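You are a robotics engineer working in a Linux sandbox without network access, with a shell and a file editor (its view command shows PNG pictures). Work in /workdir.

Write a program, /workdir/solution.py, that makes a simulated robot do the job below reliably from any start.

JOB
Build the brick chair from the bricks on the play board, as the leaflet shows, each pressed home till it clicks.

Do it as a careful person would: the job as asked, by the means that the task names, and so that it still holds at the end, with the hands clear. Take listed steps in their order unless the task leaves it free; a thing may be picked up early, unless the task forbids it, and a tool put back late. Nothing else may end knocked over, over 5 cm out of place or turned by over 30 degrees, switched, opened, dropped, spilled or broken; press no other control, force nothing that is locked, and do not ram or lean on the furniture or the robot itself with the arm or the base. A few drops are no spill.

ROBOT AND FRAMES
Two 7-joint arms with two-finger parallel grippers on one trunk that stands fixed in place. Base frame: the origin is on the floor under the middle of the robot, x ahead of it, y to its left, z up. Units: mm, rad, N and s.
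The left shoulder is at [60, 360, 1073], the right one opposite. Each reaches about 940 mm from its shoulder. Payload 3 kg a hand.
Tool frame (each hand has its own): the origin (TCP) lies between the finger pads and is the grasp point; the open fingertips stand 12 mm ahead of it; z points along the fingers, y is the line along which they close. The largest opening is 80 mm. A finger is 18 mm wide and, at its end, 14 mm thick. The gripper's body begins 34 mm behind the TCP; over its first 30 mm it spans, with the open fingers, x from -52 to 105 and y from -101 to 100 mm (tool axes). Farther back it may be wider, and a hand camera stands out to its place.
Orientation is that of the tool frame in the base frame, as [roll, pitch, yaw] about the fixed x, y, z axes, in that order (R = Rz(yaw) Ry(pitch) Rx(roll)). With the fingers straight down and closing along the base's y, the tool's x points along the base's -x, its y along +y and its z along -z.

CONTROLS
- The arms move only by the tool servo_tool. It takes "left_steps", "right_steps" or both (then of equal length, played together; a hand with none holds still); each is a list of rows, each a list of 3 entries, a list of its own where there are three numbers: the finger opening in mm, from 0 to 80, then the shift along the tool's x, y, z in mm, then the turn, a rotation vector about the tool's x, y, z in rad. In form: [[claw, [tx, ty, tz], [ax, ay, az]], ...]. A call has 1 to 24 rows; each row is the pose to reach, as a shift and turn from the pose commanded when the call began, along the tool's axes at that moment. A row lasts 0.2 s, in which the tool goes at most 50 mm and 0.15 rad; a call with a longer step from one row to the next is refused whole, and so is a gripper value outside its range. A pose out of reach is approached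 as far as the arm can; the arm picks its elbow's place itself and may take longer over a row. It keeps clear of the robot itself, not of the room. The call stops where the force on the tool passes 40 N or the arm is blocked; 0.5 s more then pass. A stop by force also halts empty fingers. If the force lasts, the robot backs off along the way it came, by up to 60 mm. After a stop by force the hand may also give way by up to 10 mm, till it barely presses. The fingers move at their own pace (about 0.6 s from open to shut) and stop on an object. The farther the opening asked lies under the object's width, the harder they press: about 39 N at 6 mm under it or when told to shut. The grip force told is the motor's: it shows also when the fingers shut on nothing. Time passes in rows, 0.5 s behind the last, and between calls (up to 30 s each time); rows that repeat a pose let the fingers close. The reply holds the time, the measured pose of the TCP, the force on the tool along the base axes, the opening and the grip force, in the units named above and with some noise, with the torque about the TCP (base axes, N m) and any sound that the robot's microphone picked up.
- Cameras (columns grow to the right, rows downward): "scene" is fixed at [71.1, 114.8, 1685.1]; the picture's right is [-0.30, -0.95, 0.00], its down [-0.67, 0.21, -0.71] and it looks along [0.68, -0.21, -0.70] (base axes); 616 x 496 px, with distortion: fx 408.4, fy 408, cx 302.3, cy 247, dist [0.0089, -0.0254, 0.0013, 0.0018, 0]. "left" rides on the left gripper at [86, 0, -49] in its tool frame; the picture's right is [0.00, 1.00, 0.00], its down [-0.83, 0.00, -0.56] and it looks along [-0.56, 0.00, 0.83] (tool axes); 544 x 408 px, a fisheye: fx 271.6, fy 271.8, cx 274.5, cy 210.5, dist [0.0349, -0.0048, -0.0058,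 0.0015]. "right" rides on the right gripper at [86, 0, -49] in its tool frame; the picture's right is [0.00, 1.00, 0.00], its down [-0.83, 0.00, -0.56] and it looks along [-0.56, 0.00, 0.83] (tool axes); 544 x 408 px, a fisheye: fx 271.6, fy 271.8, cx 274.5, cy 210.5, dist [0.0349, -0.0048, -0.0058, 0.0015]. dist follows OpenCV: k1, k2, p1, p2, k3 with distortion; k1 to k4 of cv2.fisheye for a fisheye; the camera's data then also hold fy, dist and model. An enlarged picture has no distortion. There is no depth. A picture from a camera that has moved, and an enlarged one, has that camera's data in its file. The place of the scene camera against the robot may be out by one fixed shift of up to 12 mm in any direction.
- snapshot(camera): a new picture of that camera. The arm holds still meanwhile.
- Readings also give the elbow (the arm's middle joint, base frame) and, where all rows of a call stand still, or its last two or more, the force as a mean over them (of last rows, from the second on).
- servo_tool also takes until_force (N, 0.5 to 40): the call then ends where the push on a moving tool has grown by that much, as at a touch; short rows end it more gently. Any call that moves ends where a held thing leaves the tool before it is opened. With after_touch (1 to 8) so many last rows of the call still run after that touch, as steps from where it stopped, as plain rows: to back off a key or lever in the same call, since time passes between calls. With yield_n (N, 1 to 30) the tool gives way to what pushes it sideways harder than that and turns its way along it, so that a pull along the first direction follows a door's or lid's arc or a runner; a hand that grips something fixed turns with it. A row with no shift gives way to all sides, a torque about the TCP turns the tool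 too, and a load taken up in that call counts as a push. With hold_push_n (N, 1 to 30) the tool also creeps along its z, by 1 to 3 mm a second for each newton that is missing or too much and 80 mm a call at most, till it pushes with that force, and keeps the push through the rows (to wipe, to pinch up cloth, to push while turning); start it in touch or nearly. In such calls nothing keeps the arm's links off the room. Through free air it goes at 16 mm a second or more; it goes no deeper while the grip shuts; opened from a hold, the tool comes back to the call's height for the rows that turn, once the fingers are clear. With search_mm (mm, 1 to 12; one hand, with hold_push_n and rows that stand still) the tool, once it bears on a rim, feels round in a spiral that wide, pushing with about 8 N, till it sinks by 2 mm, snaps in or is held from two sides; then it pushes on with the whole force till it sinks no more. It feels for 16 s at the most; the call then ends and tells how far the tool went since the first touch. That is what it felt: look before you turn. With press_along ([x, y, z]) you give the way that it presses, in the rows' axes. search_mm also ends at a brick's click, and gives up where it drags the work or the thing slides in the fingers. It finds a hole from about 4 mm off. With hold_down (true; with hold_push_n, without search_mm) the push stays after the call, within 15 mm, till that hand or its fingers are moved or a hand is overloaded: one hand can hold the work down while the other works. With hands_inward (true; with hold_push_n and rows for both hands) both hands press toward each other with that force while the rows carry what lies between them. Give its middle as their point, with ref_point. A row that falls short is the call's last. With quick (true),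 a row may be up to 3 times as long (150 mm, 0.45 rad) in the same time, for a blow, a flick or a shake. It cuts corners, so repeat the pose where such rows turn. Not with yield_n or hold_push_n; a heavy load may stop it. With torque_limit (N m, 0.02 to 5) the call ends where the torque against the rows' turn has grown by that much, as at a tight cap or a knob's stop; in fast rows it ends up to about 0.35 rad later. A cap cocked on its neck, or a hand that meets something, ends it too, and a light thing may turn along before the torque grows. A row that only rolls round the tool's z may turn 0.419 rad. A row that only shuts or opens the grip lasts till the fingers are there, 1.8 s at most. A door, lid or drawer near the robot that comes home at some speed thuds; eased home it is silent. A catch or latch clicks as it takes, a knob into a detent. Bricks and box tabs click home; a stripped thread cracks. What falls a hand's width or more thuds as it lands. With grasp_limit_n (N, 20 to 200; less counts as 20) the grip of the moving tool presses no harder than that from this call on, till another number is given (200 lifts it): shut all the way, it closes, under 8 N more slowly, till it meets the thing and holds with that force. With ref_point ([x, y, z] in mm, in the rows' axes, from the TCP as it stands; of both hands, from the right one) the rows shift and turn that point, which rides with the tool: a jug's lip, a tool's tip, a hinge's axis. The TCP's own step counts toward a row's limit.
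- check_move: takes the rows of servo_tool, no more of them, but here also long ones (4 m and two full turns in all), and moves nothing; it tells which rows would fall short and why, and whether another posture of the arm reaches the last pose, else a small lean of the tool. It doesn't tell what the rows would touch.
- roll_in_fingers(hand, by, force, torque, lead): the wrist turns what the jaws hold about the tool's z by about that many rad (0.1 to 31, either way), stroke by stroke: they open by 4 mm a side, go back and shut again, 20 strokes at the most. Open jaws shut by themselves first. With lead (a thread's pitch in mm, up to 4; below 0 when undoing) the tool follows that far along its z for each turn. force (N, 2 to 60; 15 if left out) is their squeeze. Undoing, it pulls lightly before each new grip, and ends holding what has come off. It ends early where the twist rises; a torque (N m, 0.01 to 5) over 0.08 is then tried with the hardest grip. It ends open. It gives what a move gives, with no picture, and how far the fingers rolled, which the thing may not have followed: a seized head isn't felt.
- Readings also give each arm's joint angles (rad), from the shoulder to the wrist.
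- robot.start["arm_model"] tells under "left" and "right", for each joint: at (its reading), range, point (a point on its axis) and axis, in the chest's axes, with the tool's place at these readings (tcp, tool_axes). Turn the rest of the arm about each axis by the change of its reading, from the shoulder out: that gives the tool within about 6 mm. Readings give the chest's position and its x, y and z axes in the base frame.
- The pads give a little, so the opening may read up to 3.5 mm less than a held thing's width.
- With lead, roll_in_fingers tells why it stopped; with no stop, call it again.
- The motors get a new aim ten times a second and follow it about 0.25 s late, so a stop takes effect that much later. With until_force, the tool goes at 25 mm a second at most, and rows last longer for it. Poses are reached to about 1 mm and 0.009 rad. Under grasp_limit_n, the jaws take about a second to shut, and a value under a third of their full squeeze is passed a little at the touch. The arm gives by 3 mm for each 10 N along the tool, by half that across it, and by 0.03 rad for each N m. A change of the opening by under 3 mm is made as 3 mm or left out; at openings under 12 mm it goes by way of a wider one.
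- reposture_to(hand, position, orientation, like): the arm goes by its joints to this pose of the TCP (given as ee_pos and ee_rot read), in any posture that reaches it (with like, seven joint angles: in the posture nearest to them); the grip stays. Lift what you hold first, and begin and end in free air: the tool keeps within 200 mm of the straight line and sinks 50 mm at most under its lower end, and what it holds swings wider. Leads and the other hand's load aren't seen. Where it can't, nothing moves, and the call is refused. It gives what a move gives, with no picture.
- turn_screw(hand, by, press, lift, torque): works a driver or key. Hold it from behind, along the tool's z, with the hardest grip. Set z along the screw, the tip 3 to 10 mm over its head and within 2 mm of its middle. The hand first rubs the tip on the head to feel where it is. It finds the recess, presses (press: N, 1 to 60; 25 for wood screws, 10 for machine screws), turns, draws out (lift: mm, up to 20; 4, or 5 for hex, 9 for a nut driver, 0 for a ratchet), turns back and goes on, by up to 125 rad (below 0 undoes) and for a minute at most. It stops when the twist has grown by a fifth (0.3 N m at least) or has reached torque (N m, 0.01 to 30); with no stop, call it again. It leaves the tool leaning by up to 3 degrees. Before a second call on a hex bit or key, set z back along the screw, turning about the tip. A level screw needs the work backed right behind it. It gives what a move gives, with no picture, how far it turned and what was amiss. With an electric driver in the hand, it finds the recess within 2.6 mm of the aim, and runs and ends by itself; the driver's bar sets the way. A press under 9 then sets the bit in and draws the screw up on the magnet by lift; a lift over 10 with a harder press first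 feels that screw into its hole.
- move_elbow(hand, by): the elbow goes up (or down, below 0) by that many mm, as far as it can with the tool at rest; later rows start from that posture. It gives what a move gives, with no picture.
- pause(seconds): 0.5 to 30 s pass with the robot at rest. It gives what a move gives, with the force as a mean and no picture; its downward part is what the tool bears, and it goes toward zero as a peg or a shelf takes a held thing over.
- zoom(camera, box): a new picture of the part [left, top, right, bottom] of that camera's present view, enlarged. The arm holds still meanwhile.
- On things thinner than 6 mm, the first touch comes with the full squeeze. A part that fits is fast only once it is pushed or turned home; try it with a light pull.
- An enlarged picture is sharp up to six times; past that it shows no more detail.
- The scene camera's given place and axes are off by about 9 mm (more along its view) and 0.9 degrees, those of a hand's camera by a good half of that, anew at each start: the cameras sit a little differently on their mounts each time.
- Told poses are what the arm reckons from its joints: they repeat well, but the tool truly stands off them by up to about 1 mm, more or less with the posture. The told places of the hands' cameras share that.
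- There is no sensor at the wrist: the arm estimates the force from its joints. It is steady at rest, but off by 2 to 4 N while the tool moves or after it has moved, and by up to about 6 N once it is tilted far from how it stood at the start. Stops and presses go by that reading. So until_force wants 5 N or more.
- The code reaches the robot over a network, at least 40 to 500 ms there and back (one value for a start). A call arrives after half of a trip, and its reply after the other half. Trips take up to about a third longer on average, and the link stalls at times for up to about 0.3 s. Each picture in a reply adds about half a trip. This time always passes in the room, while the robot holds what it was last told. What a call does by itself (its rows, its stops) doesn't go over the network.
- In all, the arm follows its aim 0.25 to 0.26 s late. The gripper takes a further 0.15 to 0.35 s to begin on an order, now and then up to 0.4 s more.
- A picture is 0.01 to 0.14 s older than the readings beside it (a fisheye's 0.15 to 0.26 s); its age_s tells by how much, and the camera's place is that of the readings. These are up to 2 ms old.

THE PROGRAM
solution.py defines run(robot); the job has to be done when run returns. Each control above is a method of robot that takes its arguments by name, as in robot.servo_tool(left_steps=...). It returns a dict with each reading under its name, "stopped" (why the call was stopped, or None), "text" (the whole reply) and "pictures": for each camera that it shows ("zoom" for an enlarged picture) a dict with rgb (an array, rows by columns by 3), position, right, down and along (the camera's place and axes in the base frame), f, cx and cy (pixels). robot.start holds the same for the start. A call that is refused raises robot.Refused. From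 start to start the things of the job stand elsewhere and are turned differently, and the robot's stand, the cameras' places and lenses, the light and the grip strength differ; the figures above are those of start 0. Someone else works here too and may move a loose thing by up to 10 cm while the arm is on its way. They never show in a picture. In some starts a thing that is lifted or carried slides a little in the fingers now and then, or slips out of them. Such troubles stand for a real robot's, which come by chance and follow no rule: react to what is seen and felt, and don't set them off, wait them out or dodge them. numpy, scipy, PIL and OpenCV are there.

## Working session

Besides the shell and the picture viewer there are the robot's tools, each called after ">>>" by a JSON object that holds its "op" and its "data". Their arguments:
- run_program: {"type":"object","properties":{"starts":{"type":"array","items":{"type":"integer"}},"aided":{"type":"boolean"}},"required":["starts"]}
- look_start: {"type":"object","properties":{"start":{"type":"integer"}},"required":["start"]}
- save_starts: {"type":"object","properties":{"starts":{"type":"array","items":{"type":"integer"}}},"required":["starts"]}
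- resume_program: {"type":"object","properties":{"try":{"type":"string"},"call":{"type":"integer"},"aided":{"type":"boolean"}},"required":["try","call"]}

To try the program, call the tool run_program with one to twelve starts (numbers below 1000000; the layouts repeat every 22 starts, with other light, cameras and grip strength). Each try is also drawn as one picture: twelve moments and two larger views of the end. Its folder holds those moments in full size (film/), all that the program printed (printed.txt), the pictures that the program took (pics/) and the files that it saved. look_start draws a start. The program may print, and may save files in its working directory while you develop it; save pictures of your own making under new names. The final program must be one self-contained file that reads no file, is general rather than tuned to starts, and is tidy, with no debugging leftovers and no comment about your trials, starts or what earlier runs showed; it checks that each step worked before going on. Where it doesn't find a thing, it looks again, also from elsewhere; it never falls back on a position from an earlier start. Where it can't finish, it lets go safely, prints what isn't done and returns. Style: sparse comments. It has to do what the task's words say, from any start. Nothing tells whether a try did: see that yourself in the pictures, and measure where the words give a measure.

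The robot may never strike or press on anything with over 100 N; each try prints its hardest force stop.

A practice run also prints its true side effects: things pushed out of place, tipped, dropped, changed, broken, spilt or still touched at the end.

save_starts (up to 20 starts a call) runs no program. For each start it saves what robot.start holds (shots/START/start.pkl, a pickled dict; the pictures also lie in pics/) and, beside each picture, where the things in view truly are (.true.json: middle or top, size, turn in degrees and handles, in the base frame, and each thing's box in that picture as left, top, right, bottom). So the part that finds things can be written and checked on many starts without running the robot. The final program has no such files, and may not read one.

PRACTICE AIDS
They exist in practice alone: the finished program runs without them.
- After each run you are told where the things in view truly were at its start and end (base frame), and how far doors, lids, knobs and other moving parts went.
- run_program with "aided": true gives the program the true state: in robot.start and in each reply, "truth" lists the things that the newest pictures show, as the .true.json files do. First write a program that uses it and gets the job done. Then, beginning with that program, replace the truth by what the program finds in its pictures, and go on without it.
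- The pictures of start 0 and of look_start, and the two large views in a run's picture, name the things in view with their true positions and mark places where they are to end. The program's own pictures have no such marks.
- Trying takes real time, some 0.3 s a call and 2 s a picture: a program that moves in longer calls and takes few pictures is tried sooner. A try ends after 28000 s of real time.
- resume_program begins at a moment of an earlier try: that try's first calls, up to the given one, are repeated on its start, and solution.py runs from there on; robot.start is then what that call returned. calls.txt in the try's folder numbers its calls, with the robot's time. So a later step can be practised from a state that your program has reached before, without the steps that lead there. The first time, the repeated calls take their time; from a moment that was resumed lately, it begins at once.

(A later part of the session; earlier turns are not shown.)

```bash
cd /workdir/dev && ls -la && cat mk.sh && cat p1_geom.py
```

```text
total 164
drwxr-xr-x 2 agent agent  4096 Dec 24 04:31 .
drwxr-xr-x 8 agent agent  4096 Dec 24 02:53 ..
-rw-r--r-- 1 agent agent   325 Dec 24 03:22 common.py
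-rw-r--r-- 1 agent agent  3858 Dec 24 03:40 dbg.py
-rw-r--r-- 1 agent agent  3115 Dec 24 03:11 e2.py
-rw-r--r-- 1 agent agent  1459 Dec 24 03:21 e3.py
-rw-r--r-- 1 agent agent   567 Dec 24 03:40 e4.py
-rw-r--r-- 1 agent agent  2620 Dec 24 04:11 e5.py
-rw-r--r-- 1 agent agent  1085 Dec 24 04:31 e6.py
-rw-r--r-- 1 agent agent  2185 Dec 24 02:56 lib0.py
-rw-r--r-- 1 agent agent   889 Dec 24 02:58 m.py
-rwxr-xr-x 1 agent agent   190 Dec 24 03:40 mk.sh
-rw-r--r-- 1 agent agent  5668 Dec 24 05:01 p1_geom.py
-rw-r--r-- 1 agent agent 14502 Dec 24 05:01 p2_vision.py
-rw-r--r-- 1 agent agent  6666 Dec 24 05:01 p3_arm.py
-rw-r--r-- 1 agent agent 11081 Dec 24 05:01 p4_scene.py
-rw-r--r-- 1 agent agent  9439 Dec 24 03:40 p5_plan.py
-rw-r--r-- 1 agent agent 13311 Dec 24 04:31 p6_build.py
-rw-r--r-- 1 agent agent   660 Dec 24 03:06 t1.py
-rw-r--r-- 1 agent agent  1310 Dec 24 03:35 t10.py
-rw-r--r-- 1 agent agent  1552 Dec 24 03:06 t2.py
-rw-r--r-- 1 agent agent  2114 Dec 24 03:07 t3.py
-rw-r--r-- 1 agent agent  3623 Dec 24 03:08 t4.py
-rw-r--r-- 1 agent agent   917 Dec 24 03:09 t5.py
-rw-r--r-- 1 agent agent   519 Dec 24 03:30 t6.py
-rw-r--r-- 1 agent agent  1477 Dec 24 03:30 t7.py
-rw-r--r-- 1 agent agent  1382 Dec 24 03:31 t8.py
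-rw-r--r-- 1 agent agent  2473 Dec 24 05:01 t9.py
-rw-r--r-- 1 agent agent  1416 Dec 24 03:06 v.py
#!/bin/sh
cd /workdir/dev; cat p[0-9]_*.py "$@" > ../solution.py; python3 -m pyflakes ../solution.py 2>/dev/null | head; python3 -c "compile(open('/workdir/solution.py').read(),'s','exec')"
"""Builds the brick chair of the leaflet, guided by the two hand cameras."""
import itertools
from collections import Counter, namedtuple
from dataclasses import dataclass
from functools import lru_cache

import cv2
import numpy as np
from scipy import ndimage
from scipy.spatial import cKDTree
from scipy.spatial.transform import Rotation

PITCH, BRICK, PLATE, PLAY = 16.0, 19.2, 6.4, 0.22
STUD_R, HOLE_R, STUD_H = 4.65, 2.93, 4.4
UP = np.array([0.0, 0.0, 1.0])

Kind = namedtuple("Kind", "name colour nx ny height")
BASE = Kind("green base plate", "green", 8, 6, PLATE)
LEG = Kind("brown 2x2 brick", "brown", 2, 2, BRICK)
BEAM = Kind("yellow 2x8 brick", "yellow", 8, 2, BRICK)
SLAT = Kind("red 2x6 plate", "red", 6, 2, PLATE)
POST = Kind("yellow 2x2 brick", "yellow", 2, 2, BRICK)
RAIL = Kind("orange 2x6 plate", "orange", 6, 2, PLATE)
CREST = Kind("orange 2x6 brick", "orange", 6, 2, BRICK)
KINDS = (BASE, BEAM, POST, CREST, RAIL, SLAT, LEG)

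# The leaflet's order: kind, its middle in studs (x towards the chair's front), its layer in plates, quarter turns.
LEAFLET = [(LEG, -3, -2, 1, 0), (LEG, -3, 2, 1, 0), (LEG, 3, -2, 1, 0), (LEG, 3, 2, 1, 0),
           (BEAM, 0, -2, 4, 0), (BEAM, 0, 2, 4, 0), (SLAT, 0, 0, 7, 1), (SLAT, 3, 0, 7, 1),
           (POST, -3, -2, 7, 0), (POST, -3, 2, 7, 0), (RAIL, -3, 0, 10, 1),
           (POST, -3, -2, 11, 0), (POST, -3, 2, 11, 0), (CREST, -3, 0, 14, 1)]


class Trouble(Exception):
    """A step did not go as planned."""


# ---------------------------------------------------------------- geometry

def pose(position=(0, 0, 0), turn=(0, 0, 0)):
    T = np.eye(4)
    T[:3, :3] = Rotation.from_rotvec(turn).as_matrix()
    T[:3, 3] = position
    return T


def flat(position, yaw):
    return pose(position, (0, 0, yaw))


def inv(T):
    out = np.eye(4)
    out[:3, :3] = T[:3, :3].T
    out[:3, 3] = -T[:3, :3].T @ T[:3, 3]
    return out


def apply(T, points):
    return np.asarray(points, float) @ T[:3, :3].T + T[:3, 3]


def turn_of(T):
    return Rotation.from_matrix(T[:3, :3]).as_rotvec()


def yaw_of(T):
    return np.arctan2(T[1, 0], T[0, 0])


def tilt_of(T):
    return np.arccos(np.clip(T[2, 2], -1, 1))


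def shifted(T, by):
    return pose(by) @ T


def norm(v):
    return np.linalg.norm(v, axis=-1)


def unit(v):
    return v / np.maximum(norm(v), 1e-9)[..., None]


def wrap(angle, period=2 * np.pi):
    return (angle + period / 2) % period - period / 2


def half_size(kind):
    return np.array([kind.nx * PITCH / 2 - PLAY, kind.ny * PITCH / 2 - PLAY, kind.height / 2])


def middle(kind, T):
    return apply(T, (0, 0, kind.height / 2))


@lru_cache(None)
def studs(kind):
    return np.array([((i - (kind.nx - 1) / 2) * PITCH, (j - (kind.ny - 1) / 2) * PITCH)
                     for i in range(kind.nx) for j in range(kind.ny)])


def bounds(kind, with_studs=True):
    x, y, _ = half_size(kind)
    return np.array([[-x, -y, 0], [x, y, kind.height + STUD_H * with_studs]])


def corners(box):
    return np.array(list(itertools.product(*np.transpose(box))))


def segment(a, b, step):
    a, b = np.array(a, float), np.array(b, float)
    n = max(2, int(round(norm(b - a) / step)))
    return a + np.outer((np.arange(n) + 0.5) / n, b - a), np.tile(unit(b - a), (n, 1))


def circle(centre, radius, n):
    a = (np.arange(n) + 0.5) * 2 * np.pi / n
    c, s = np.cos(a), np.sin(a)
    return centre + radius * np.c_[c, s, 0 * a], np.c_[-s, c, 0 * a]


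def crosses_box(points, eye, box):
    ray = eye - points
    ray[np.abs(ray) < 1e-9] = 1e-9
    a, b = (box[0] - points) / ray, (box[1] - points) / ray
    enter, leave = np.minimum(a, b).max(1), np.maximum(a, b).min(1)
    return (leave > np.maximum(enter, 0)) & (enter < 1)


def crosses_piece(points, eye, kind, margin):
    """Whether the sight lines from points to eye (all in the piece's frame) pass through the piece."""
    hit = crosses_box(points, eye, bounds(kind, False) + [[-margin], [margin]])
    k = np.flatnonzero(crosses_box(points, eye, bounds(kind) + [[-margin], [margin]]) & ~hit)
    points, ray = points[k], eye - points[k]
    rise = np.where(np.abs(ray[:, 2]) < 1e-6, 1e-6, ray[:, 2])
    ends = (np.array([[kind.height], [kind.height + STUD_H + margin]]) - points[:, 2]) / rise
    t0, t1 = np.clip(np.sort(ends, axis=0), 0, 1)[..., None]
    to_stud, across = studs(kind) - points[:, None, :2], ray[:, None, :2]
    t = np.clip((to_stud * across).sum(-1) / np.maximum((across ** 2).sum(-1), 1e-9), t0, t1)
    hit[k] = (norm(to_stud - t[..., None] * across) < STUD_R + margin).any(1)
    return hit


def box_distance(points, box):
    """Distance from points to a box, below zero inside it."""
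    out = np.maximum(box[0] - points, points - box[1])
    return norm(np.maximum(out, 0)) + np.minimum(out.max(-1), 0)


def surface(box, step):
    """Points all over the faces of a box."""
    axes = [np.linspace(a, b, int((b - a) / step) + 2) for a, b in np.transpose(box)]
    points = np.stack(np.meshgrid(*axes), -1).reshape(-1, 3)
    return points[((points == box[0]) | (points == box[1])).any(1)]


@lru_cache(None)
def skin(kind):
    return surface(bounds(kind), 6)


def skins(pieces):
    return np.vstack([apply(T, skin(kind)) for kind, T in pieces] + [np.zeros((0, 3))])


def alone(kind):
    return [(kind, np.eye(4))]


def placed(parts, T):
    return [(kind, T @ slot) for kind, slot in parts]


def symmetries(kind):
    return [flat((0, 0, 0), k * np.pi / 2) for k in range(0, 4, 1 if kind.nx == kind.ny else 2)]


CHAIR = [(BASE, np.eye(4))] + [(kind, flat((x * PITCH, y * PITCH, layer * PLATE), quarter * np.pi / 2))
                               for kind, x, y, layer, quarter in LEAFLET]
```

```bash
cd /workdir/dev && cat p2_vision.py
```

```text
# ---------------------------------------------------------------- pictures

def camera_pose(picture):
    T = np.eye(4)
    axes = np.array([picture["right"], picture["down"], picture["along"]], float).T
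    T[:3, :3] = Rotation.from_matrix(axes).as_matrix()
    T[:3, 3] = picture["position"]
    return T


class View:
    """A picture with its lens and the pose of its camera."""

    def __init__(self, picture, camera, tool=None, gap=80.0, gains=1.0):
        self.rgb = np.asarray(picture["rgb"], np.float32) * np.float32(gains)
        self.focal = np.array([picture["f"], picture.get("fy", picture["f"])], float)
        self.centre = np.array([picture["cx"], picture["cy"]], float)
        self.dist = picture["dist"] if picture.get("model") == "fisheye" else None
        self.size = np.array(self.rgb.shape[1::-1])
        self.camera, self.tool, self.gap = camera, tool, gap
        self._edges = {}

    @property
    def eye(self):
        return self.camera[:3, 3]

    def project(self, points):
        p = apply(inv(self.camera), points)
        if self.dist is None:
            return p[..., :2] / np.maximum(p[..., 2:], 1e-3) * self.focal + self.centre
        r = np.maximum(norm(p[..., :2]), 1e-9)
        angle = np.minimum(np.arctan2(r, p[..., 2]), 1.7)
        bent = angle * np.polyval([*self.dist[::-1], 1], angle ** 2)
        return p[..., :2] * (bent / r)[..., None] * self.focal + self.centre

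    def rays(self, pixels):
        q = (np.asarray(pixels, float) - self.centre) / self.focal
        if self.dist is None:
            return unit(np.concatenate([q, np.ones_like(q[..., :1])], -1)) @ self.camera[:3, :3].T
        angle = bent = norm(q)
        for _ in range(6):
            angle = bent / np.polyval([*self.dist[::-1], 1], angle ** 2)
        ray = np.concatenate([unit(q) * np.sin(angle)[..., None], np.cos(angle)[..., None]], -1)
        return ray @ self.camera[:3, :3].T

    def at_height(self, pixels, z):
        ray = self.rays(pixels)
        return self.eye + ray * ((z - self.eye[2]) / np.minimum(ray[..., 2], -1e-3))[..., None]

    def inside(self, pixels, border=3):
        ok = np.all((pixels > border) & (pixels < self.size - 1 - border), axis=-1)
        if self.dist is not None:
            ok &= norm((pixels - self.centre) / self.focal) < 1.03
        return ok

    def scale(self, point):
        """Pixels to the millimetre at a point."""
        a, b = self.project([point, point + self.camera[:3, 0]])
        return norm(b - a)

    def edges(self, blur):
        """Colour gradients as doubled-angle vectors, so that an edge's sign plays no part."""
        if blur not in self._edges:
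            image = cv2.GaussianBlur(np.sqrt(self.rgb + 8), (0, 0), blur)
            gx, gy = (cv2.Sobel(image, -1, *d, ksize=3, scale=blur / 8) for d in ((1, 0), (0, 1)))
            self._edges[blur] = np.dstack([(gx * gx - gy * gy).sum(2), 2 * (gx * gy).sum(2)])
        return self._edges[blur]

    def clear(self, points, pieces=()):
        """Which points are in the picture and hidden neither by the hand nor by the given pieces."""
        seen = self.inside(self.project(points))
        if self.tool is not None:
            back = inv(self.tool)
            for box in finger_shadows(self.gap):
                seen &= ~crosses_box(apply(back, points), apply(back, self.eye), box)
        for kind, T in pieces:
            back = inv(T)
            seen &= ~crosses_piece(apply(back, points), apply(back, self.eye), kind, 0.8)
        return seen


def sample(image, pixels):
    pixels = np.asarray(pixels, np.float32)
    grid = pixels.reshape(-1, 1, 2) if pixels.ndim < 3 else pixels
    values = cv2.remap(image, grid, None, cv2.INTER_LINEAR, borderMode=cv2.BORDER_REPLICATE)
    return values.reshape(pixels.shape[:-1] + image.shape[2:])


def finger_shadows(gap):
    boxes = [np.array([[-34, -104, -110], [34, 104, -35.0]])]
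    for (y0, y1, z0, z1) in ((0.8, 16, -9, 13), (6, 23, -20, -8), (12, 29, -50, -19)):
        box = np.array([[-11.5, gap / 2 + y0, z0], [11.5, gap / 2 + y1, z1]])
        boxes += [box, np.sort(box * [1, -1, 1], axis=0)]
    return boxes


# Hue in degrees, saturation, and brightness against the board.
COLOURS = {"green": ((100, 170), (0.25, 1), (0.12, 9)), "yellow": ((27.5, 50), (0.45, 1), (0.5, 9)),
           "orange": ((11, 27.5), (0.63, 1), (0.55, 9)), "red": ((-20, 10), (0.5, 1), (0.3, 9)),
           "brown": ((12, 32), (0.24, 0.75), (0.16, 0.62))}


def has_colour(rgb, colour, white=None):
    hsv = cv2.cvtColor(np.float32(rgb).reshape(-1, 1, 3), cv2.COLOR_RGB2HSV).reshape(np.shape(rgb))
    values = [wrap(hsv[..., 0], 360), hsv[..., 1]] + ([hsv[..., 2] / white] if white else [])
    return np.all([(low <= v) & (v <= high) for v, (low, high) in zip(values, COLOURS[colour])], axis=0)


def colour_share(view, parts, T, white=None, others=()):
    """Share of a body's outline that shows the right colour; None where too little of it is in sight."""
    pieces, right = placed(parts, T), []
    for k, (kind, P) in enumerate(pieces):
        points = apply(P, surface(bounds(kind, False) + [[2.5], [-2.5]], 4))
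        points = points[view.clear(points, [*others, *pieces[:k], *pieces[k + 1:]])]
        if len(points):
            right.extend(has_colour(sample(view.rgb, view.project(points)), kind.colour, white))
    return np.mean(right) if len(right) > 40 else None


# ---------------------------------------------------------------- fitting edge models

@lru_cache(None)
def piece_edges(kind, step=1.6, around=16):
    c = corners(bounds(kind, False))
    parts = [segment(a, b, step) for a, b in itertools.combinations(c, 2) if np.sum(a != b) == 1]
    for x, y in studs(kind):
        top = np.array([x, y, kind.height + STUD_H])
        parts += [circle(top, HOLE_R, around), circle(top, STUD_R, around),
                  circle(top - STUD_H * UP, STUD_R, around)]
    return tuple(np.vstack(p) for p in zip(*parts))


def visible_edges(view, parts, T, others=()):
    """Points and tangents, in T's frame, of the edges that show on parts joined as one body."""
    found = []
    for k, (kind, slot) in enumerate(parts):
        points, tangents = piece_edges(kind)
        seen = np.flatnonzero(~crosses_piece(points, apply(inv(T @ slot), view.eye), kind, -0.05))
        seen = seen[view.clear(apply(T @ slot, points[seen]), [*others, *placed(parts[:k] + parts[k + 1:], T)])]
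        found.append((apply(slot, points[seen]), tangents[seen] @ slot[:3, :3].T))
    return tuple(np.vstack(f) for f in zip(*found))


def normals_in(view, points, tangents):
    pixels = view.project(points)
    along = unit(view.project(points + 0.1 * tangents) - pixels)
    return pixels, np.stack([-along[..., 1], along[..., 0]], -1)


def doubled(normals):
    x, y = normals[..., 0], normals[..., 1]
    return np.stack([x * x - y * y, 2 * x * y], -1)


def edge_candidates(view, pixels, normals, reach):
    """Offsets and strengths of the picture's edges along each normal."""
    offsets = np.arange(-np.ceil(reach) - 1, np.ceil(reach) + 2)
    field = sample(view.edges(1.0), pixels[:, None] + offsets[:, None] * normals[:, None])
    g = np.sqrt(np.maximum((field * doubled(normals)[:, None]).sum(-1), 0))
    a, b, c = g[:, :-2], g[:, 1:-1], g[:, 2:]
    peak = (b >= a) & (b > c)
    place = offsets[1:-1] + np.where(peak, 0.5 * (a - c) / np.minimum(a - 2 * b + c, -1e-6), 0)
    return place, peak * b * b / (b * b + 0.02)


def fit_edges(models, T, reach, prior=None):
    """Moves pose T till its edges lie on the pictures' edges.

    models lists (view, points, tangents) in T's frame; reach is the doubt in mm;
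    prior is (pose, six deviations along its axes). Returns the pose and a score from 0 to 1.
    """
    score, floor = 0.0, 0.22
    for width in (reach, max(reach / 2.5, floor), floor):
        jac, place, strength, scale = [], [], [], []
        for view, points, tangents in models:
            if len(points) < 10:
                continue
            px = view.scale(apply(T, points.mean(0)))
            pixels, normals = normals_in(view, apply(T, points), tangents @ T[:3, :3].T)
            nudges = [pose(d[:3], d[3:]) for d in np.eye(6) * 1e-4]
            jac.append(np.stack([((view.project(apply(T @ d, points)) - pixels) * normals).sum(1)
                                 for d in nudges], 1) / 1e-4 / px)
            where, how = edge_candidates(view, pixels, normals, 2.5 * width * px + 1)
            best = np.argsort(-how * np.exp(-(where / (3 * width * px + 2)) ** 2), axis=1)[:, :4]
            place.append(np.take_along_axis(where, best, 1) / px)
            strength.append(np.take_along_axis(how, best, 1))
            scale.append(np.full(len(points), px))
        if not jac:
            return T, 0.0
        jac, place, strength, scale = (np.concatenate(v) for v in (jac, place, strength, scale))
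        step = np.zeros(6)
        for spread in np.geomspace(width, max(width / 2.5, floor), 10):
            sigma = np.maximum(spread, 0.6 / scale)
            match = strength * np.exp(-0.5 * ((place - (jac @ step)[:, None]) / sigma[:, None]) ** 2)
            total = match.sum(1) + 1e-9
            weight = total / (total + 0.3) / sigma ** 2 / 20
            H = jac.T @ (jac * weight[:, None]) + np.diag([1e-3] * 3 + [1.0] * 3)
            g = jac.T @ (weight * (match * place).sum(1) / total)
            if prior is not None:
                off, firmness = inv(T) @ prior[0], np.asarray(prior[1], float) ** -2
                H, g = H + np.diag(firmness), g + firmness * np.r_[off[:3, 3], turn_of(off)]
            step = np.linalg.solve(H, g)
        T, score = T @ pose(step[:3], step[3:]), match.max(1).mean()
    return T, score


def fit_body(view, parts, poses, window, others=(), edges=None, doubt=(9, 9, 9, 0.1, 0.1, 0.1)):
    """The pose of a body, sought within window mm of the given poses, and the fit's score."""
    def fit(T, reach):
        return fit_edges([(view, *visible_edges(view, parts, T, others))], T, reach, (T, doubt))

    def merit(found):
        return found[1] + 0.5 * (colour_share(view, parts, found[0], others=others) or 0)

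    edges = edges or visible_edges(view, parts, poses[0], others)
    if len(edges[0]) < 40:
        return poses[0], 0.0
    sparse = [e[::len(e) // 500 + 1] for e in edges]
    fits = [fit(T, 1.5) for T in match_poses(view, [(T, *sparse) for T in poses], window, 2)]
    best = fit(max(fits, key=lambda f: f[1])[0], 0.8)
    # Studs repeat, so a fit may sit a whole stud off.
    steps = [side * PITCH * np.eye(3)[k] for k, n in enumerate(parts[0][0][2:4]) if n > 2 for side in (1, -1)]
    for _ in range(4 if steps else 0):
        rival = max((fit(best[0] @ pose(step), 0.8) for step in steps), key=merit)
        if merit(rival) < merit(best) + 0.01:
            break
        best = rival
    return best


def match_poses(view, models, window, keep=5):
    """Slides each (pose, points, tangents) over the picture by up to window mm; returns the best poses."""
    anchor = apply(models[0][0], models[0][1].mean(0))
    px = view.scale(anchor)
    shrink = min(1.0, 1.3 / px)
    field = view.edges(round(max(1.0, 0.3 * px), 1))
    field = cv2.resize(field / (norm(field)[..., None] + 0.03), None, fx=shrink, fy=shrink, interpolation=cv2.INTER_AREA)
    field = cv2.GaussianBlur(field, (0, 0), 0.8)
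    w = int(np.ceil(window * px * shrink))
    padded = np.pad(field[..., 0] - 1j * field[..., 1], w + 1).astype(np.complex64)
    windows = np.lib.stride_tricks.sliding_window_view(padded, (2 * w + 1, 2 * w + 1))
    found = []
    for T, points, tangents in models:
        pixels, normals = normals_in(view, apply(T, points), tangents @ T[:3, :3].T)
        x, y = np.clip(np.rint((pixels + 0.5) * shrink + 0.5).astype(int), 0, np.array(windows.shape[1::-1]) - 1).T
        wanted = (doubled(normals) @ [1, 1j]).astype(np.complex64)
        score = (wanted @ windows[y, x].reshape(len(x), -1)).real.reshape(2 * w + 1, -1) / len(x)
        for _ in range(2):
            row, col = np.unravel_index(score.argmax(), score.shape)
            found.append((score[row, col], T, apply(T, points.mean(0)), np.array([col - w, row - w]) / shrink))
            score[max(row - 8, 0):row + 9, max(col - 8, 0):col + 9] = -1
    best = []
    for _, T, centre, slide in sorted(found, key=lambda f: -f[0])[:60]:
        ray = view.rays(view.project(centre) + slide)
        T = shifted(T, view.eye + ray * norm(centre - view.eye) - centre)
        if all(norm(T[:3, 3] - P[:3, 3]) > 3 or norm(turn_of(inv(P) @ T)) > 0.2 for P in best):
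            best.append(T)
            if len(best) == keep:
                break
    return best


# ---------------------------------------------------------------- camera calibration on the fingers

# Straight edges of one shut finger, and the front edge of the gripper's body, in the tool frame.
FINGER_EDGES = np.array([
    [8.3, 11.9, 7.90, 8.3, 3.4, 7.90], [8.9, 8.15, 7.5, 8.9, 8.1, -6.5], [8.8, 12.9, 7.1, 8.8, 13.0, -6.5],
    [8.1, 6.72, -8.2, -8.8, 6.78, -8.15], [-8.8, 6.2, -7.48, -8.8, 3.3, -7.48],
    [8.85, 14.33, -8.2, 10.35, 22.88, -23.38], [9.05, 6.57, -8.06, 10.25, 15.46, -23.38],
    [-8.4, 6.55, -7.8, -9.3, 12.62, -18.4], [10.4, 23.45, -24.3, 10.4, 23.48, -32.2],
    [10.5, 15.9, -25.2, 10.5, 15.9, -32.1], [10.55, 14.4, -24.72, 10.55, 11.4, -24.72]]).reshape(-1, 2, 3)
BODY_EDGE = ((14.6, -30, -35.98), (14.6, 30, -35.98))


def hand_edges(gap):
    points, tangents = (np.vstack(p) for p in zip(*(segment(a, b, 0.7) for a, b in FINGER_EDGES)))
    points = points + [0, gap / 2, 0]
    body = segment(*BODY_EDGE, 1.0)
    return np.vstack([points, points * [1, -1, 1], body[0]]), np.vstack([tangents, tangents * [1, -1, 1], body[1]])


def fit_mount(views):
    """From views set at the told mount (tool frame): the true mount and the fit's score."""
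    def fit(T, *options):
        models = []
        for view in views:
            points, tangents = hand_edges(view.gap)
            seen = view.inside(view.project(apply(T, points)))
            models.append((view, points[seen], tangents[seen]))
        return fit_edges(models, T, *options)

    first, told = views[0], views[0].camera
    tries = [(pose(first.eye * s), *hand_edges(first.gap)) for s in np.arange(-0.18, 0.19, 0.015)]
    fits = [fit(T, 2.0, (np.eye(4), [8] * 3 + [0.008] * 3)) for T in match_poses(first, tries, 16)]
    T, score = fit(max(fits, key=lambda f: f[1])[0], 0.8)
    return inv(T) @ told, score
```

```bash
cd /workdir/dev && cat p3_arm.py
```

```text
# ---------------------------------------------------------------- arms

DOWN = pose(turn=(0, np.pi, 0))
TIP = 11.8
WRIST_BACK, WRIST_SIDE, ARM_LENGTH = 207.0, 88.0, 719.0
ROWS = 24


def downward(position, yaw, lean=(0, 0, 0)):
    return pose(position, lean) @ flat((0, 0, 0), yaw) @ DOWN


def raised(T, height):
    return shifted(T, height * UP)


def lean_of(tool):
    axis = np.cross(UP, -tool[..., :3, 2])
    return unit(axis) * np.arctan2(norm(axis), -tool[..., 2, 2])[..., None]


class Arm:
    def __init__(self, robot, side):
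        self.robot, self.side = robot, side
        self.sign = 1 if side == "left" else -1
        start = robot.start
        self.shoulder = np.array(start["chest position"]) + start["arm_model"][side]["point"][0]
        self.read(start)
        self.aim, self.opening = self.tool, 80.0
        self.fisheye = start["pictures"][side]
        self.mount = inv(self.tool) @ camera_pose(self.fisheye)
        self.correction, self.calibrated = np.eye(4), False
        self.gains = np.ones(3)
        self.clicks, self.shunned = 0, []

    def read(self, reply):
        turn = Rotation.from_euler("xyz", reply[self.side + "_ee_rot"]).as_rotvec()
        self.tool = pose(reply[self.side + "_ee_pos"], turn)
        self.force = np.array(reply[self.side + "_force"], float)
        self.gap = reply[self.side + "_finger_gap"]

    def call(self, control, **arguments):
        reply = getattr(self.robot, control)(**arguments)
        if self.side + "_ee_pos" in reply:
            self.read(reply)
        self.clicks += "click" in str(reply.get("heard"))
        return reply

    def rows(self, poses):
        steps = [inv(self.aim) @ T for T in poses]
        return {self.side + "_steps": [[float(self.opening), S[:3, 3].tolist(), turn_of(S).tolist()] for S in steps]}

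    def play(self, poses, **options):
        """Runs through the poses; returns why it ended early, or None."""
        for k in range(0, len(poses), ROWS):
            part = poses[k:k + ROWS]
            reply = self.call("servo_tool", **self.rows(part), **options)
            stopped = reply["stopped"] or ("out of reach" if "out of reach" in reply["text"] else None)
            self.aim = self.tool if stopped or "hold_push_n" in options else part[-1]
            if stopped:
                return stopped

    def can_do(self, poses):
        sparse = poses[::-(len(poses) // ROWS + 1)][::-1]
        return not self.call("check_move", **self.rows(sparse)).get(self.side + " hand would fall short")

    def twist(self, tool):
        """Heading of the arm, and the hand's yaw against it, taken from the middle of the last joint's range."""
        out = tool[..., :3, 3] - self.shoulder
        heading = np.arctan2(out[..., 1], out[..., 0]) - self.sign * np.pi / 4
        yaw = np.arctan2(-tool[..., 1, 0] - tool[..., 0, 1], tool[..., 1, 1] - tool[..., 0, 0])
        return heading, wrap(yaw - heading)

    def reach(self, tool):
        """Millimetres that the arm has to spare at these poses."""
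        axis = tool[..., :3, 2]
        wrist = tool[..., :3, 3] - WRIST_BACK * axis - self.shoulder
        along = (wrist * axis).sum(-1)
        length = np.hypot(along, norm(wrist - along[..., None] * axis) - WRIST_SIDE)
        return np.minimum(ARM_LENGTH - length, 200 * (2.65 - np.abs(self.twist(tool)[1])))

    def prospect(self, tool):
        """As reach, but with none to spare near poses that have led to trouble."""
        spare = self.reach(tool)
        for T in self.shunned:
            alike = (norm(tool[..., :2, 3] - T[:2, 3]) < 25) & ((tool[..., :3, :3] * T[:3, :3]).sum((-1, -2)) > 2.9)
            spare = np.where(alike, -1, spare)
        return spare

    def path(self, waypoints, step=40.0, turn=0.125):
        poses = []
        for a, b in zip([self.aim, *waypoints], waypoints):
            lean_a, lean_b, yaw_a, yaw_b = lean_of(a), lean_of(b), sum(self.twist(a)), sum(self.twist(b))
            if abs(wrap(yaw_b - yaw_a)) < 0.2:
                yaw_b = yaw_a + wrap(yaw_b - yaw_a)
            n = int(max(norm(b[:3, 3] - a[:3, 3]) / step, (abs(yaw_b - yaw_a) + norm(lean_b - lean_a)) / turn)) + 1
            poses += [downward(a[:3, 3] + t * (b[:3, 3] - a[:3, 3]), yaw_a + t * (yaw_b - yaw_a),
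                               lean_a + t * (lean_b - lean_a)) for t in np.arange(1, n + 1) / n]
        return poses

    def move(self, *waypoints, step=40.0, **options):
        poses = self.path(waypoints, step)
        return self.play(poses + poses[-1:], **options)

    def settle(self, target, point=(0, 0, 0), within=0.3, tries=3):
        """Moves the aim till the measured yaw, and the place of a point in the tool frame, are the target's."""
        for _ in range(tries):
            shift, yaw = apply(target, point) - apply(self.tool, point), turn_of(target @ inv(self.tool))[2]
            if norm(shift * [1, 1, 0.35]) < within and abs(yaw) < within / 60:
                break
            self.move(flat(self.aim[:3, 3] + 0.85 * shift, 0.7 * yaw) @ pose(turn=turn_of(self.aim)))

    def open_to(self, opening):
        self.opening = opening
        self.play([self.aim])

    def view(self, points=None, margin=6.0):
        """A whole picture, or one enlarged on the given points."""
        if points is None:
            picture = self.fisheye = self.call("snapshot", camera=self.side)["pictures"][self.side]
        else:
            wide = View(self.fisheye, self.tool @ self.mount)
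            pixels = np.clip(wide.project(points), 0, wide.size)
            centre = np.clip((pixels.min(0) + pixels.max(0)) / 2, 30, wide.size - 30)
            half = np.maximum(np.ptp(pixels, axis=0) / 2 + margin * wide.scale(np.mean(points, 0)), 30)
            box = np.r_[np.maximum(centre - half, 0), np.minimum(centre + half, wide.size)]
            picture = self.call("zoom", camera=self.side, box=[int(v) for v in box])["pictures"]["zoom"]
        camera = camera_pose(picture) @ self.correction
        return View(picture, camera, camera @ inv(self.mount), self.gap, self.gains)

    def calibrate(self):
        """Finds where the camera truly sits from the look of the fingers."""
        self.call("pause", seconds=0.5)
        views = []
        for opening in (40, 0, 80):
            self.open_to(opening)
            views.append(self.view(apply(self.tool, hand_edges(self.gap)[0]), 5))
        told = inv(self.tool) @ views[-1].camera @ inv(self.correction)
        for view in views:
            view.camera = told
        mount, score = fit_mount(views)
        if score > 0.45:
            self.mount, self.correction, self.calibrated = mount, inv(told) @ mount, True
```

```bash
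cd /workdir/dev && cat p4_scene.py
```

```text
# ---------------------------------------------------------------- what lies on the table

BOARD_THICKNESS = 9.0
CELL = 2.0
SLOPES = [np.zeros(3), *circle(np.zeros(3), 0.22, 6)[0], *circle(np.zeros(3), 0.45, 10)[0]]


def grid(T, half, step=CELL):
    x, y = np.meshgrid(*(np.arange(-h, h + 0.01, step) for h in half[:2]))
    return apply(T, np.dstack([x, y, 0 * x]))


def look_down(view, cells, pieces=()):
    """Colours at a grid of points, and which of the points can be seen."""
    seen = view.clear(cells.reshape(-1, 3)).reshape(cells.shape[:2])
    for kind, T in pieces:
        box = bounds(kind) + [[-4], [4]]
        seen &= ~crosses_box(apply(inv(T), cells.reshape(-1, 3)), apply(inv(T), view.eye), box).reshape(seen.shape)
    return sample(view.rgb, view.project(cells)), seen


def patches(mask, width, least):
    """Masks of the connected patches that are at least so many cells wide and large."""
    mask = cv2.morphologyEx(np.uint8(mask), cv2.MORPH_CLOSE, np.ones((3, 3)))
    labels, n = ndimage.label(cv2.morphologyEx(mask, cv2.MORPH_OPEN, np.ones((width, width))))
    sizes = np.bincount(labels.ravel(), minlength=n + 1)[1:]
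    return [labels == k + 1 for k in np.argsort(-sizes) if sizes[k] >= least]


def stereo_points(views, heights):
    """Points on whatever shows edges, from pictures taken a few centimetres apart."""
    greys = [cv2.GaussianBlur(np.sqrt(v.rgb.mean(2)), (0, 0), 0.8) for v in views]
    strength = norm(views[0].edges(1.0))
    strength[(ndimage.maximum_filter(strength, 3) > strength) | (strength < 0.03)] = 0
    pixels = np.argwhere(strength)[:, ::-1].astype(float)
    pixels = pixels[views[0].rays(pixels)[:, 2] < -0.35]
    points = np.stack([views[0].at_height(pixels, z) for z in heights], 1)
    around = np.mgrid[-4:5, -4:5].reshape(2, -1).T

    def patch(grey, where):
        values = sample(grey, where[:, None] + around)
        return unit(values - values.mean(1, keepdims=True))

    wanted = patch(greys[0], pixels)
    fit = np.min([[(patch(grey, view.project(points[:, k])) * wanted).sum(1) for k in range(len(heights))]
                  for view, grey in zip(views[1:], greys[1:])], axis=0).T
    best = fit.argmax(1)
    rival = np.where(np.abs(np.arange(len(heights)) - best[:, None]) > 5, fit, -1).max(1)
    points, fit = points[np.arange(len(best)), best], fit.max(1)
    sure = (fit > 0.9) & (1 - rival > 2.5 * (1 - fit) + 0.03) & (best > 0) & (best < len(heights) - 1)
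    return points[sure & np.all([view.clear(points) for view in views], axis=0)]


def top_edges(kind):
    points, tangents = piece_edges(kind, 3, 8)
    top = points[:, 2] > kind.height + STUD_H / 2
    top |= (points[:, 2] == kind.height) & (np.abs(points[:, :2]) > half_size(kind)[:2] - 0.1).any(1)
    return points[top], tangents[top]


def base_guesses(view):
    """Level poses for the base plate, one for each green patch, at the distance that its size asks for."""
    level = flat(view.eye + [150, 0, -300], 0)
    cells = grid(level, (400, 450), 1.5)
    rgb, seen = look_down(view, cells)
    for patch in patches(has_colour(rgb, "green") & seen, 5, 1000)[:3]:
        centre, size, angle = cv2.minAreaRect(np.float32(cells[patch][:, :2]))
        scale = np.sqrt(np.prod(2 * half_size(BASE)[:2] + 3) / np.prod(size))
        top = view.eye + (np.array([*centre, level[2, 3]]) - view.eye) * scale
        if 1.1 < max(size) / min(size) < 1.6 and scale < 2.2:
            yield flat(top - PLATE * UP, np.radians(angle + 90 * (size[1] > size[0])))


def confirm_base(view, guess):
    poses = [shifted(guess, (guess[:3, 3] - view.eye) * s) @ flat((0, 0, 0), a)
             for s in np.arange(-0.06, 0.061, 0.015) for a in np.arange(-0.1, 0.101, 0.025)]
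    T, score = fit_body(view, alone(BASE), poses, 14, edges=top_edges(BASE))
    return T if score > 0.5 and tilt_of(T) < 0.3 and (colour_share(view, alone(BASE), T) or 0) > 0.5 else None


def white_near(view, base):
    ring = apply(base, np.vstack([circle(np.zeros(3), r, 120)[0] for r in (90, 105, 120)]))
    rgb = sample(view.rgb, view.project(ring))[view.clear(ring)]
    dim = rgb.min(1)
    return np.median(rgb[(dim >= np.percentile(dim, 45)) & (dim <= np.percentile(dim, 80))], axis=0)


def board_outline(views, base):
    """Pose and half size of the white board on which the base plate lies."""
    cells = grid(flat(base[:3, 3], 0), (640, 640))
    votes, looks = np.zeros((2,) + cells.shape[:2])
    for view in views:
        rgb, seen = look_down(view, cells)
        rgb = rgb / white_near(view, base)
        votes += seen & (rgb.min(2) > 0.55) & (rgb.min(2) > 0.72 * rgb.max(2))
        looks += seen
    near = norm(cells - base[:3, 3]) < 120
    board = max(patches(votes > 0.7 * looks, 5, 2000), key=lambda patch: (patch & near).sum())
    centre, size, angle = cv2.minAreaRect(np.float32(cells[board][:, :2]))
    turn = np.radians(angle + 90 * (size[1] > size[0]))
    return flat([*centre, base[2, 3]], turn), np.sort(size)[::-1] / 2


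@dataclass(eq=False)
class Piece:
    kind: Kind
    T: np.ndarray


class Scene:
    """The board, the chair as far as it stands, the loose pieces, and points on everything else."""

    def __init__(self, base, board, half):
        self.base, self.board, self.half = Piece(BASE, base), board, half
        self.built, self.loose, self.clutter = 1, [], np.zeros((0, 3))

    def parts(self, piece):
        return CHAIR[:self.built] if piece is self.base else alone(piece.kind)

    def pieces(self, skip=None, built=None):
        chair = [] if skip is self.base else placed(CHAIR[:built or self.built], self.base.T)
        return chair + [(p.kind, p.T) for p in self.loose if p is not skip]

    def missing(self):
        return Counter(kind for kind, _ in CHAIR[self.built:]) - Counter(p.kind for p in self.loose)

    def inset(self, points):
        """How far inside the board's edge the points lie."""
        return (self.half - np.abs(apply(inv(self.board), points)[..., :2])).min(-1)

    def ground(self, points, margin=0.0):
        return self.board[2, 3] - BOARD_THICKNESS * (self.inset(points) < -margin)

    def support(self, points, skip=None, margin=0.0):
        """Height of whatever lies under the points."""
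        z = self.ground(points, margin)
        for kind, T in self.pieces(skip):
            box = np.array([f(apply(pose(turn=(0, 0, -yaw_of(T))) @ T, corners(bounds(kind))), axis=0) for f in (np.min, np.max)])
            local = apply(pose(turn=(0, 0, -yaw_of(T))), points)
            over = (box_distance(local[..., :2], box[:, :2]) < margin) & (points[..., 2] > box[0, 2] + 2)
            z = np.where(over, np.maximum(z, box[1, 2]), z)
        return z

    def misfit(self, kind, T):
        """Millimetres by which a piece at that pose would float, or sink into what is under it."""
        points = apply(T, skin(kind))
        gap = (points[:, 2] - self.support(points, margin=-2)).min()
        on_studs = points[:, 2].min() > self.board[2, 3] + 4
        return max(gap, -gap - STUD_H * on_studs, 0)

    def set_clutter(self, points):
        points = points[(points[:, 2] > self.board[2, 3] + 15) & (self.inset(points) < 0)]
        points = points[cKDTree(points).query(points, 7)[0][:, -1] < 20]
        drops = np.arange(0, 400, 20)[:, None, None] * UP
        points = (points - drops).reshape(-1, 3)
        points = points[points[:, 2] > self.board[2, 3]]
        self.clutter = points[np.unique(np.rint(points / 12), axis=0, return_index=True)[1]]

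    def add(self, piece):
        self.loose.append(piece)
        self.clutter = self.clutter[box_distance(apply(inv(piece.T), self.clutter), bounds(piece.kind)) > 25]

    def white(self, view):
        rgb, seen = look_down(view, grid(self.board, self.half - 10, 10), self.pieces())
        return np.percentile(rgb[seen].min(1), 60) if seen.sum() > 30 else np.percentile(view.rgb.min(2), 85)

    def sightings(self, view, colour, margin):
        """Points on each patch of that colour that no known piece accounts for, the likeliest first."""
        cells = grid(shifted(self.board, 10 * UP), self.half + margin)
        alike = (colour, "yellow", "orange") if colour == "brown" else (colour,)
        rgb, seen = look_down(view, cells, [p for p in self.pieces() if p[0].colour in alike])
        rgb = cv2.GaussianBlur(rgb, (0, 0), 1.3) / self.white(view)
        mask = seen & has_colour(rgb, colour, 1.0)
        warmth = np.minimum(rgb @ np.float32([0.3, 0.7, -1]), 0.15)
        if colour == "brown":
            table = seen & (self.inset(cells) < 0) & (rgb.max(2) < 0.45)
            mask &= warmth > 0.025 + np.percentile(np.r_[warmth[table], 0], 70) * (self.inset(cells) < 8)
        found = [p for p in patches(mask, 6, 110)
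                 if np.ptp(cells[p], axis=0).max() < 270 and unit(view.eye - cells[p].mean(0))[2] > 0.6]
        return [cells[p] for p in sorted(found, key=lambda p: -min(self.inset(cells[p]).max(), 0) - 600 * warmth[p].mean())]

    def levels(self, eye, point):
        """Where along a sight line a piece could lie: on the ground, or on the pieces that the line passes over."""
        heights = self.board[2, 3] + np.arange(10, 140, 4.0)
        line = eye + (point - eye) * ((heights - eye[2]) / (point[2] - eye[2]))[:, None]
        under = self.support(line, margin=-4)
        resting = line[(np.abs(heights - under - 12) <= 2) & (under > self.board[2, 3])]
        return [np.r_[point[:2], self.ground(point) + 12], *resting]

    def identify(self, view, colour, patch):
        """The piece that an enlarged picture shows at a coloured patch, or None."""
        found, others = [], self.pieces()
        radius, edges = norm(patch - patch.mean(0)).max(), top_edges(POST)
        for centre in self.levels(view.eye, patch.mean(0)):
            squares = [(pose(centre, slope) @ flat((0, 0, -10), yaw), *edges)
                       for slope in SLOPES for yaw in np.arange(0, np.pi / 2, 0.1)]
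            probes = [fit_edges([(view, *edges)], T, 1.2, (T, [9] * 3 + [0.1] * 3))
                      for T in match_poses(view, squares, 12 + radius / 4, 3)]
            grain = pose(centre, turn_of(max(probes, key=lambda f: f[1])[0]))
            for kind in (k for k in KINDS[1:] if k.colour == colour):
                window = 14 + min(abs(radius - norm(half_size(kind)[:2])), 50)
                poses = [grain @ pose((0, 0, -10), (0, 0, yaw)) @ pose(turn=(0, pitch, spin))
                         for yaw in (0, np.pi / 2)[:1 + (kind.nx > 2)]
                         for pitch in (0, -0.05, 0.05) for spin in (0, -0.025, 0.025)]
                T, score = fit_body(view, alone(kind), poses, window, edges=top_edges(kind))
                score -= 0.015 * max(self.misfit(kind, T) - 3, 0)
                fresh = box_distance(apply(inv(T), skins(others)), bounds(kind, False)).min() > -8
                if score > 0.5 and fresh and (colour_share(view, alone(kind), T) or 0) > 0.45:
                    found.append((score + 0.15 * (kind.nx > 2), Piece(kind, T)))
        return max(found, key=lambda f: f[0])[1] if found else None
```

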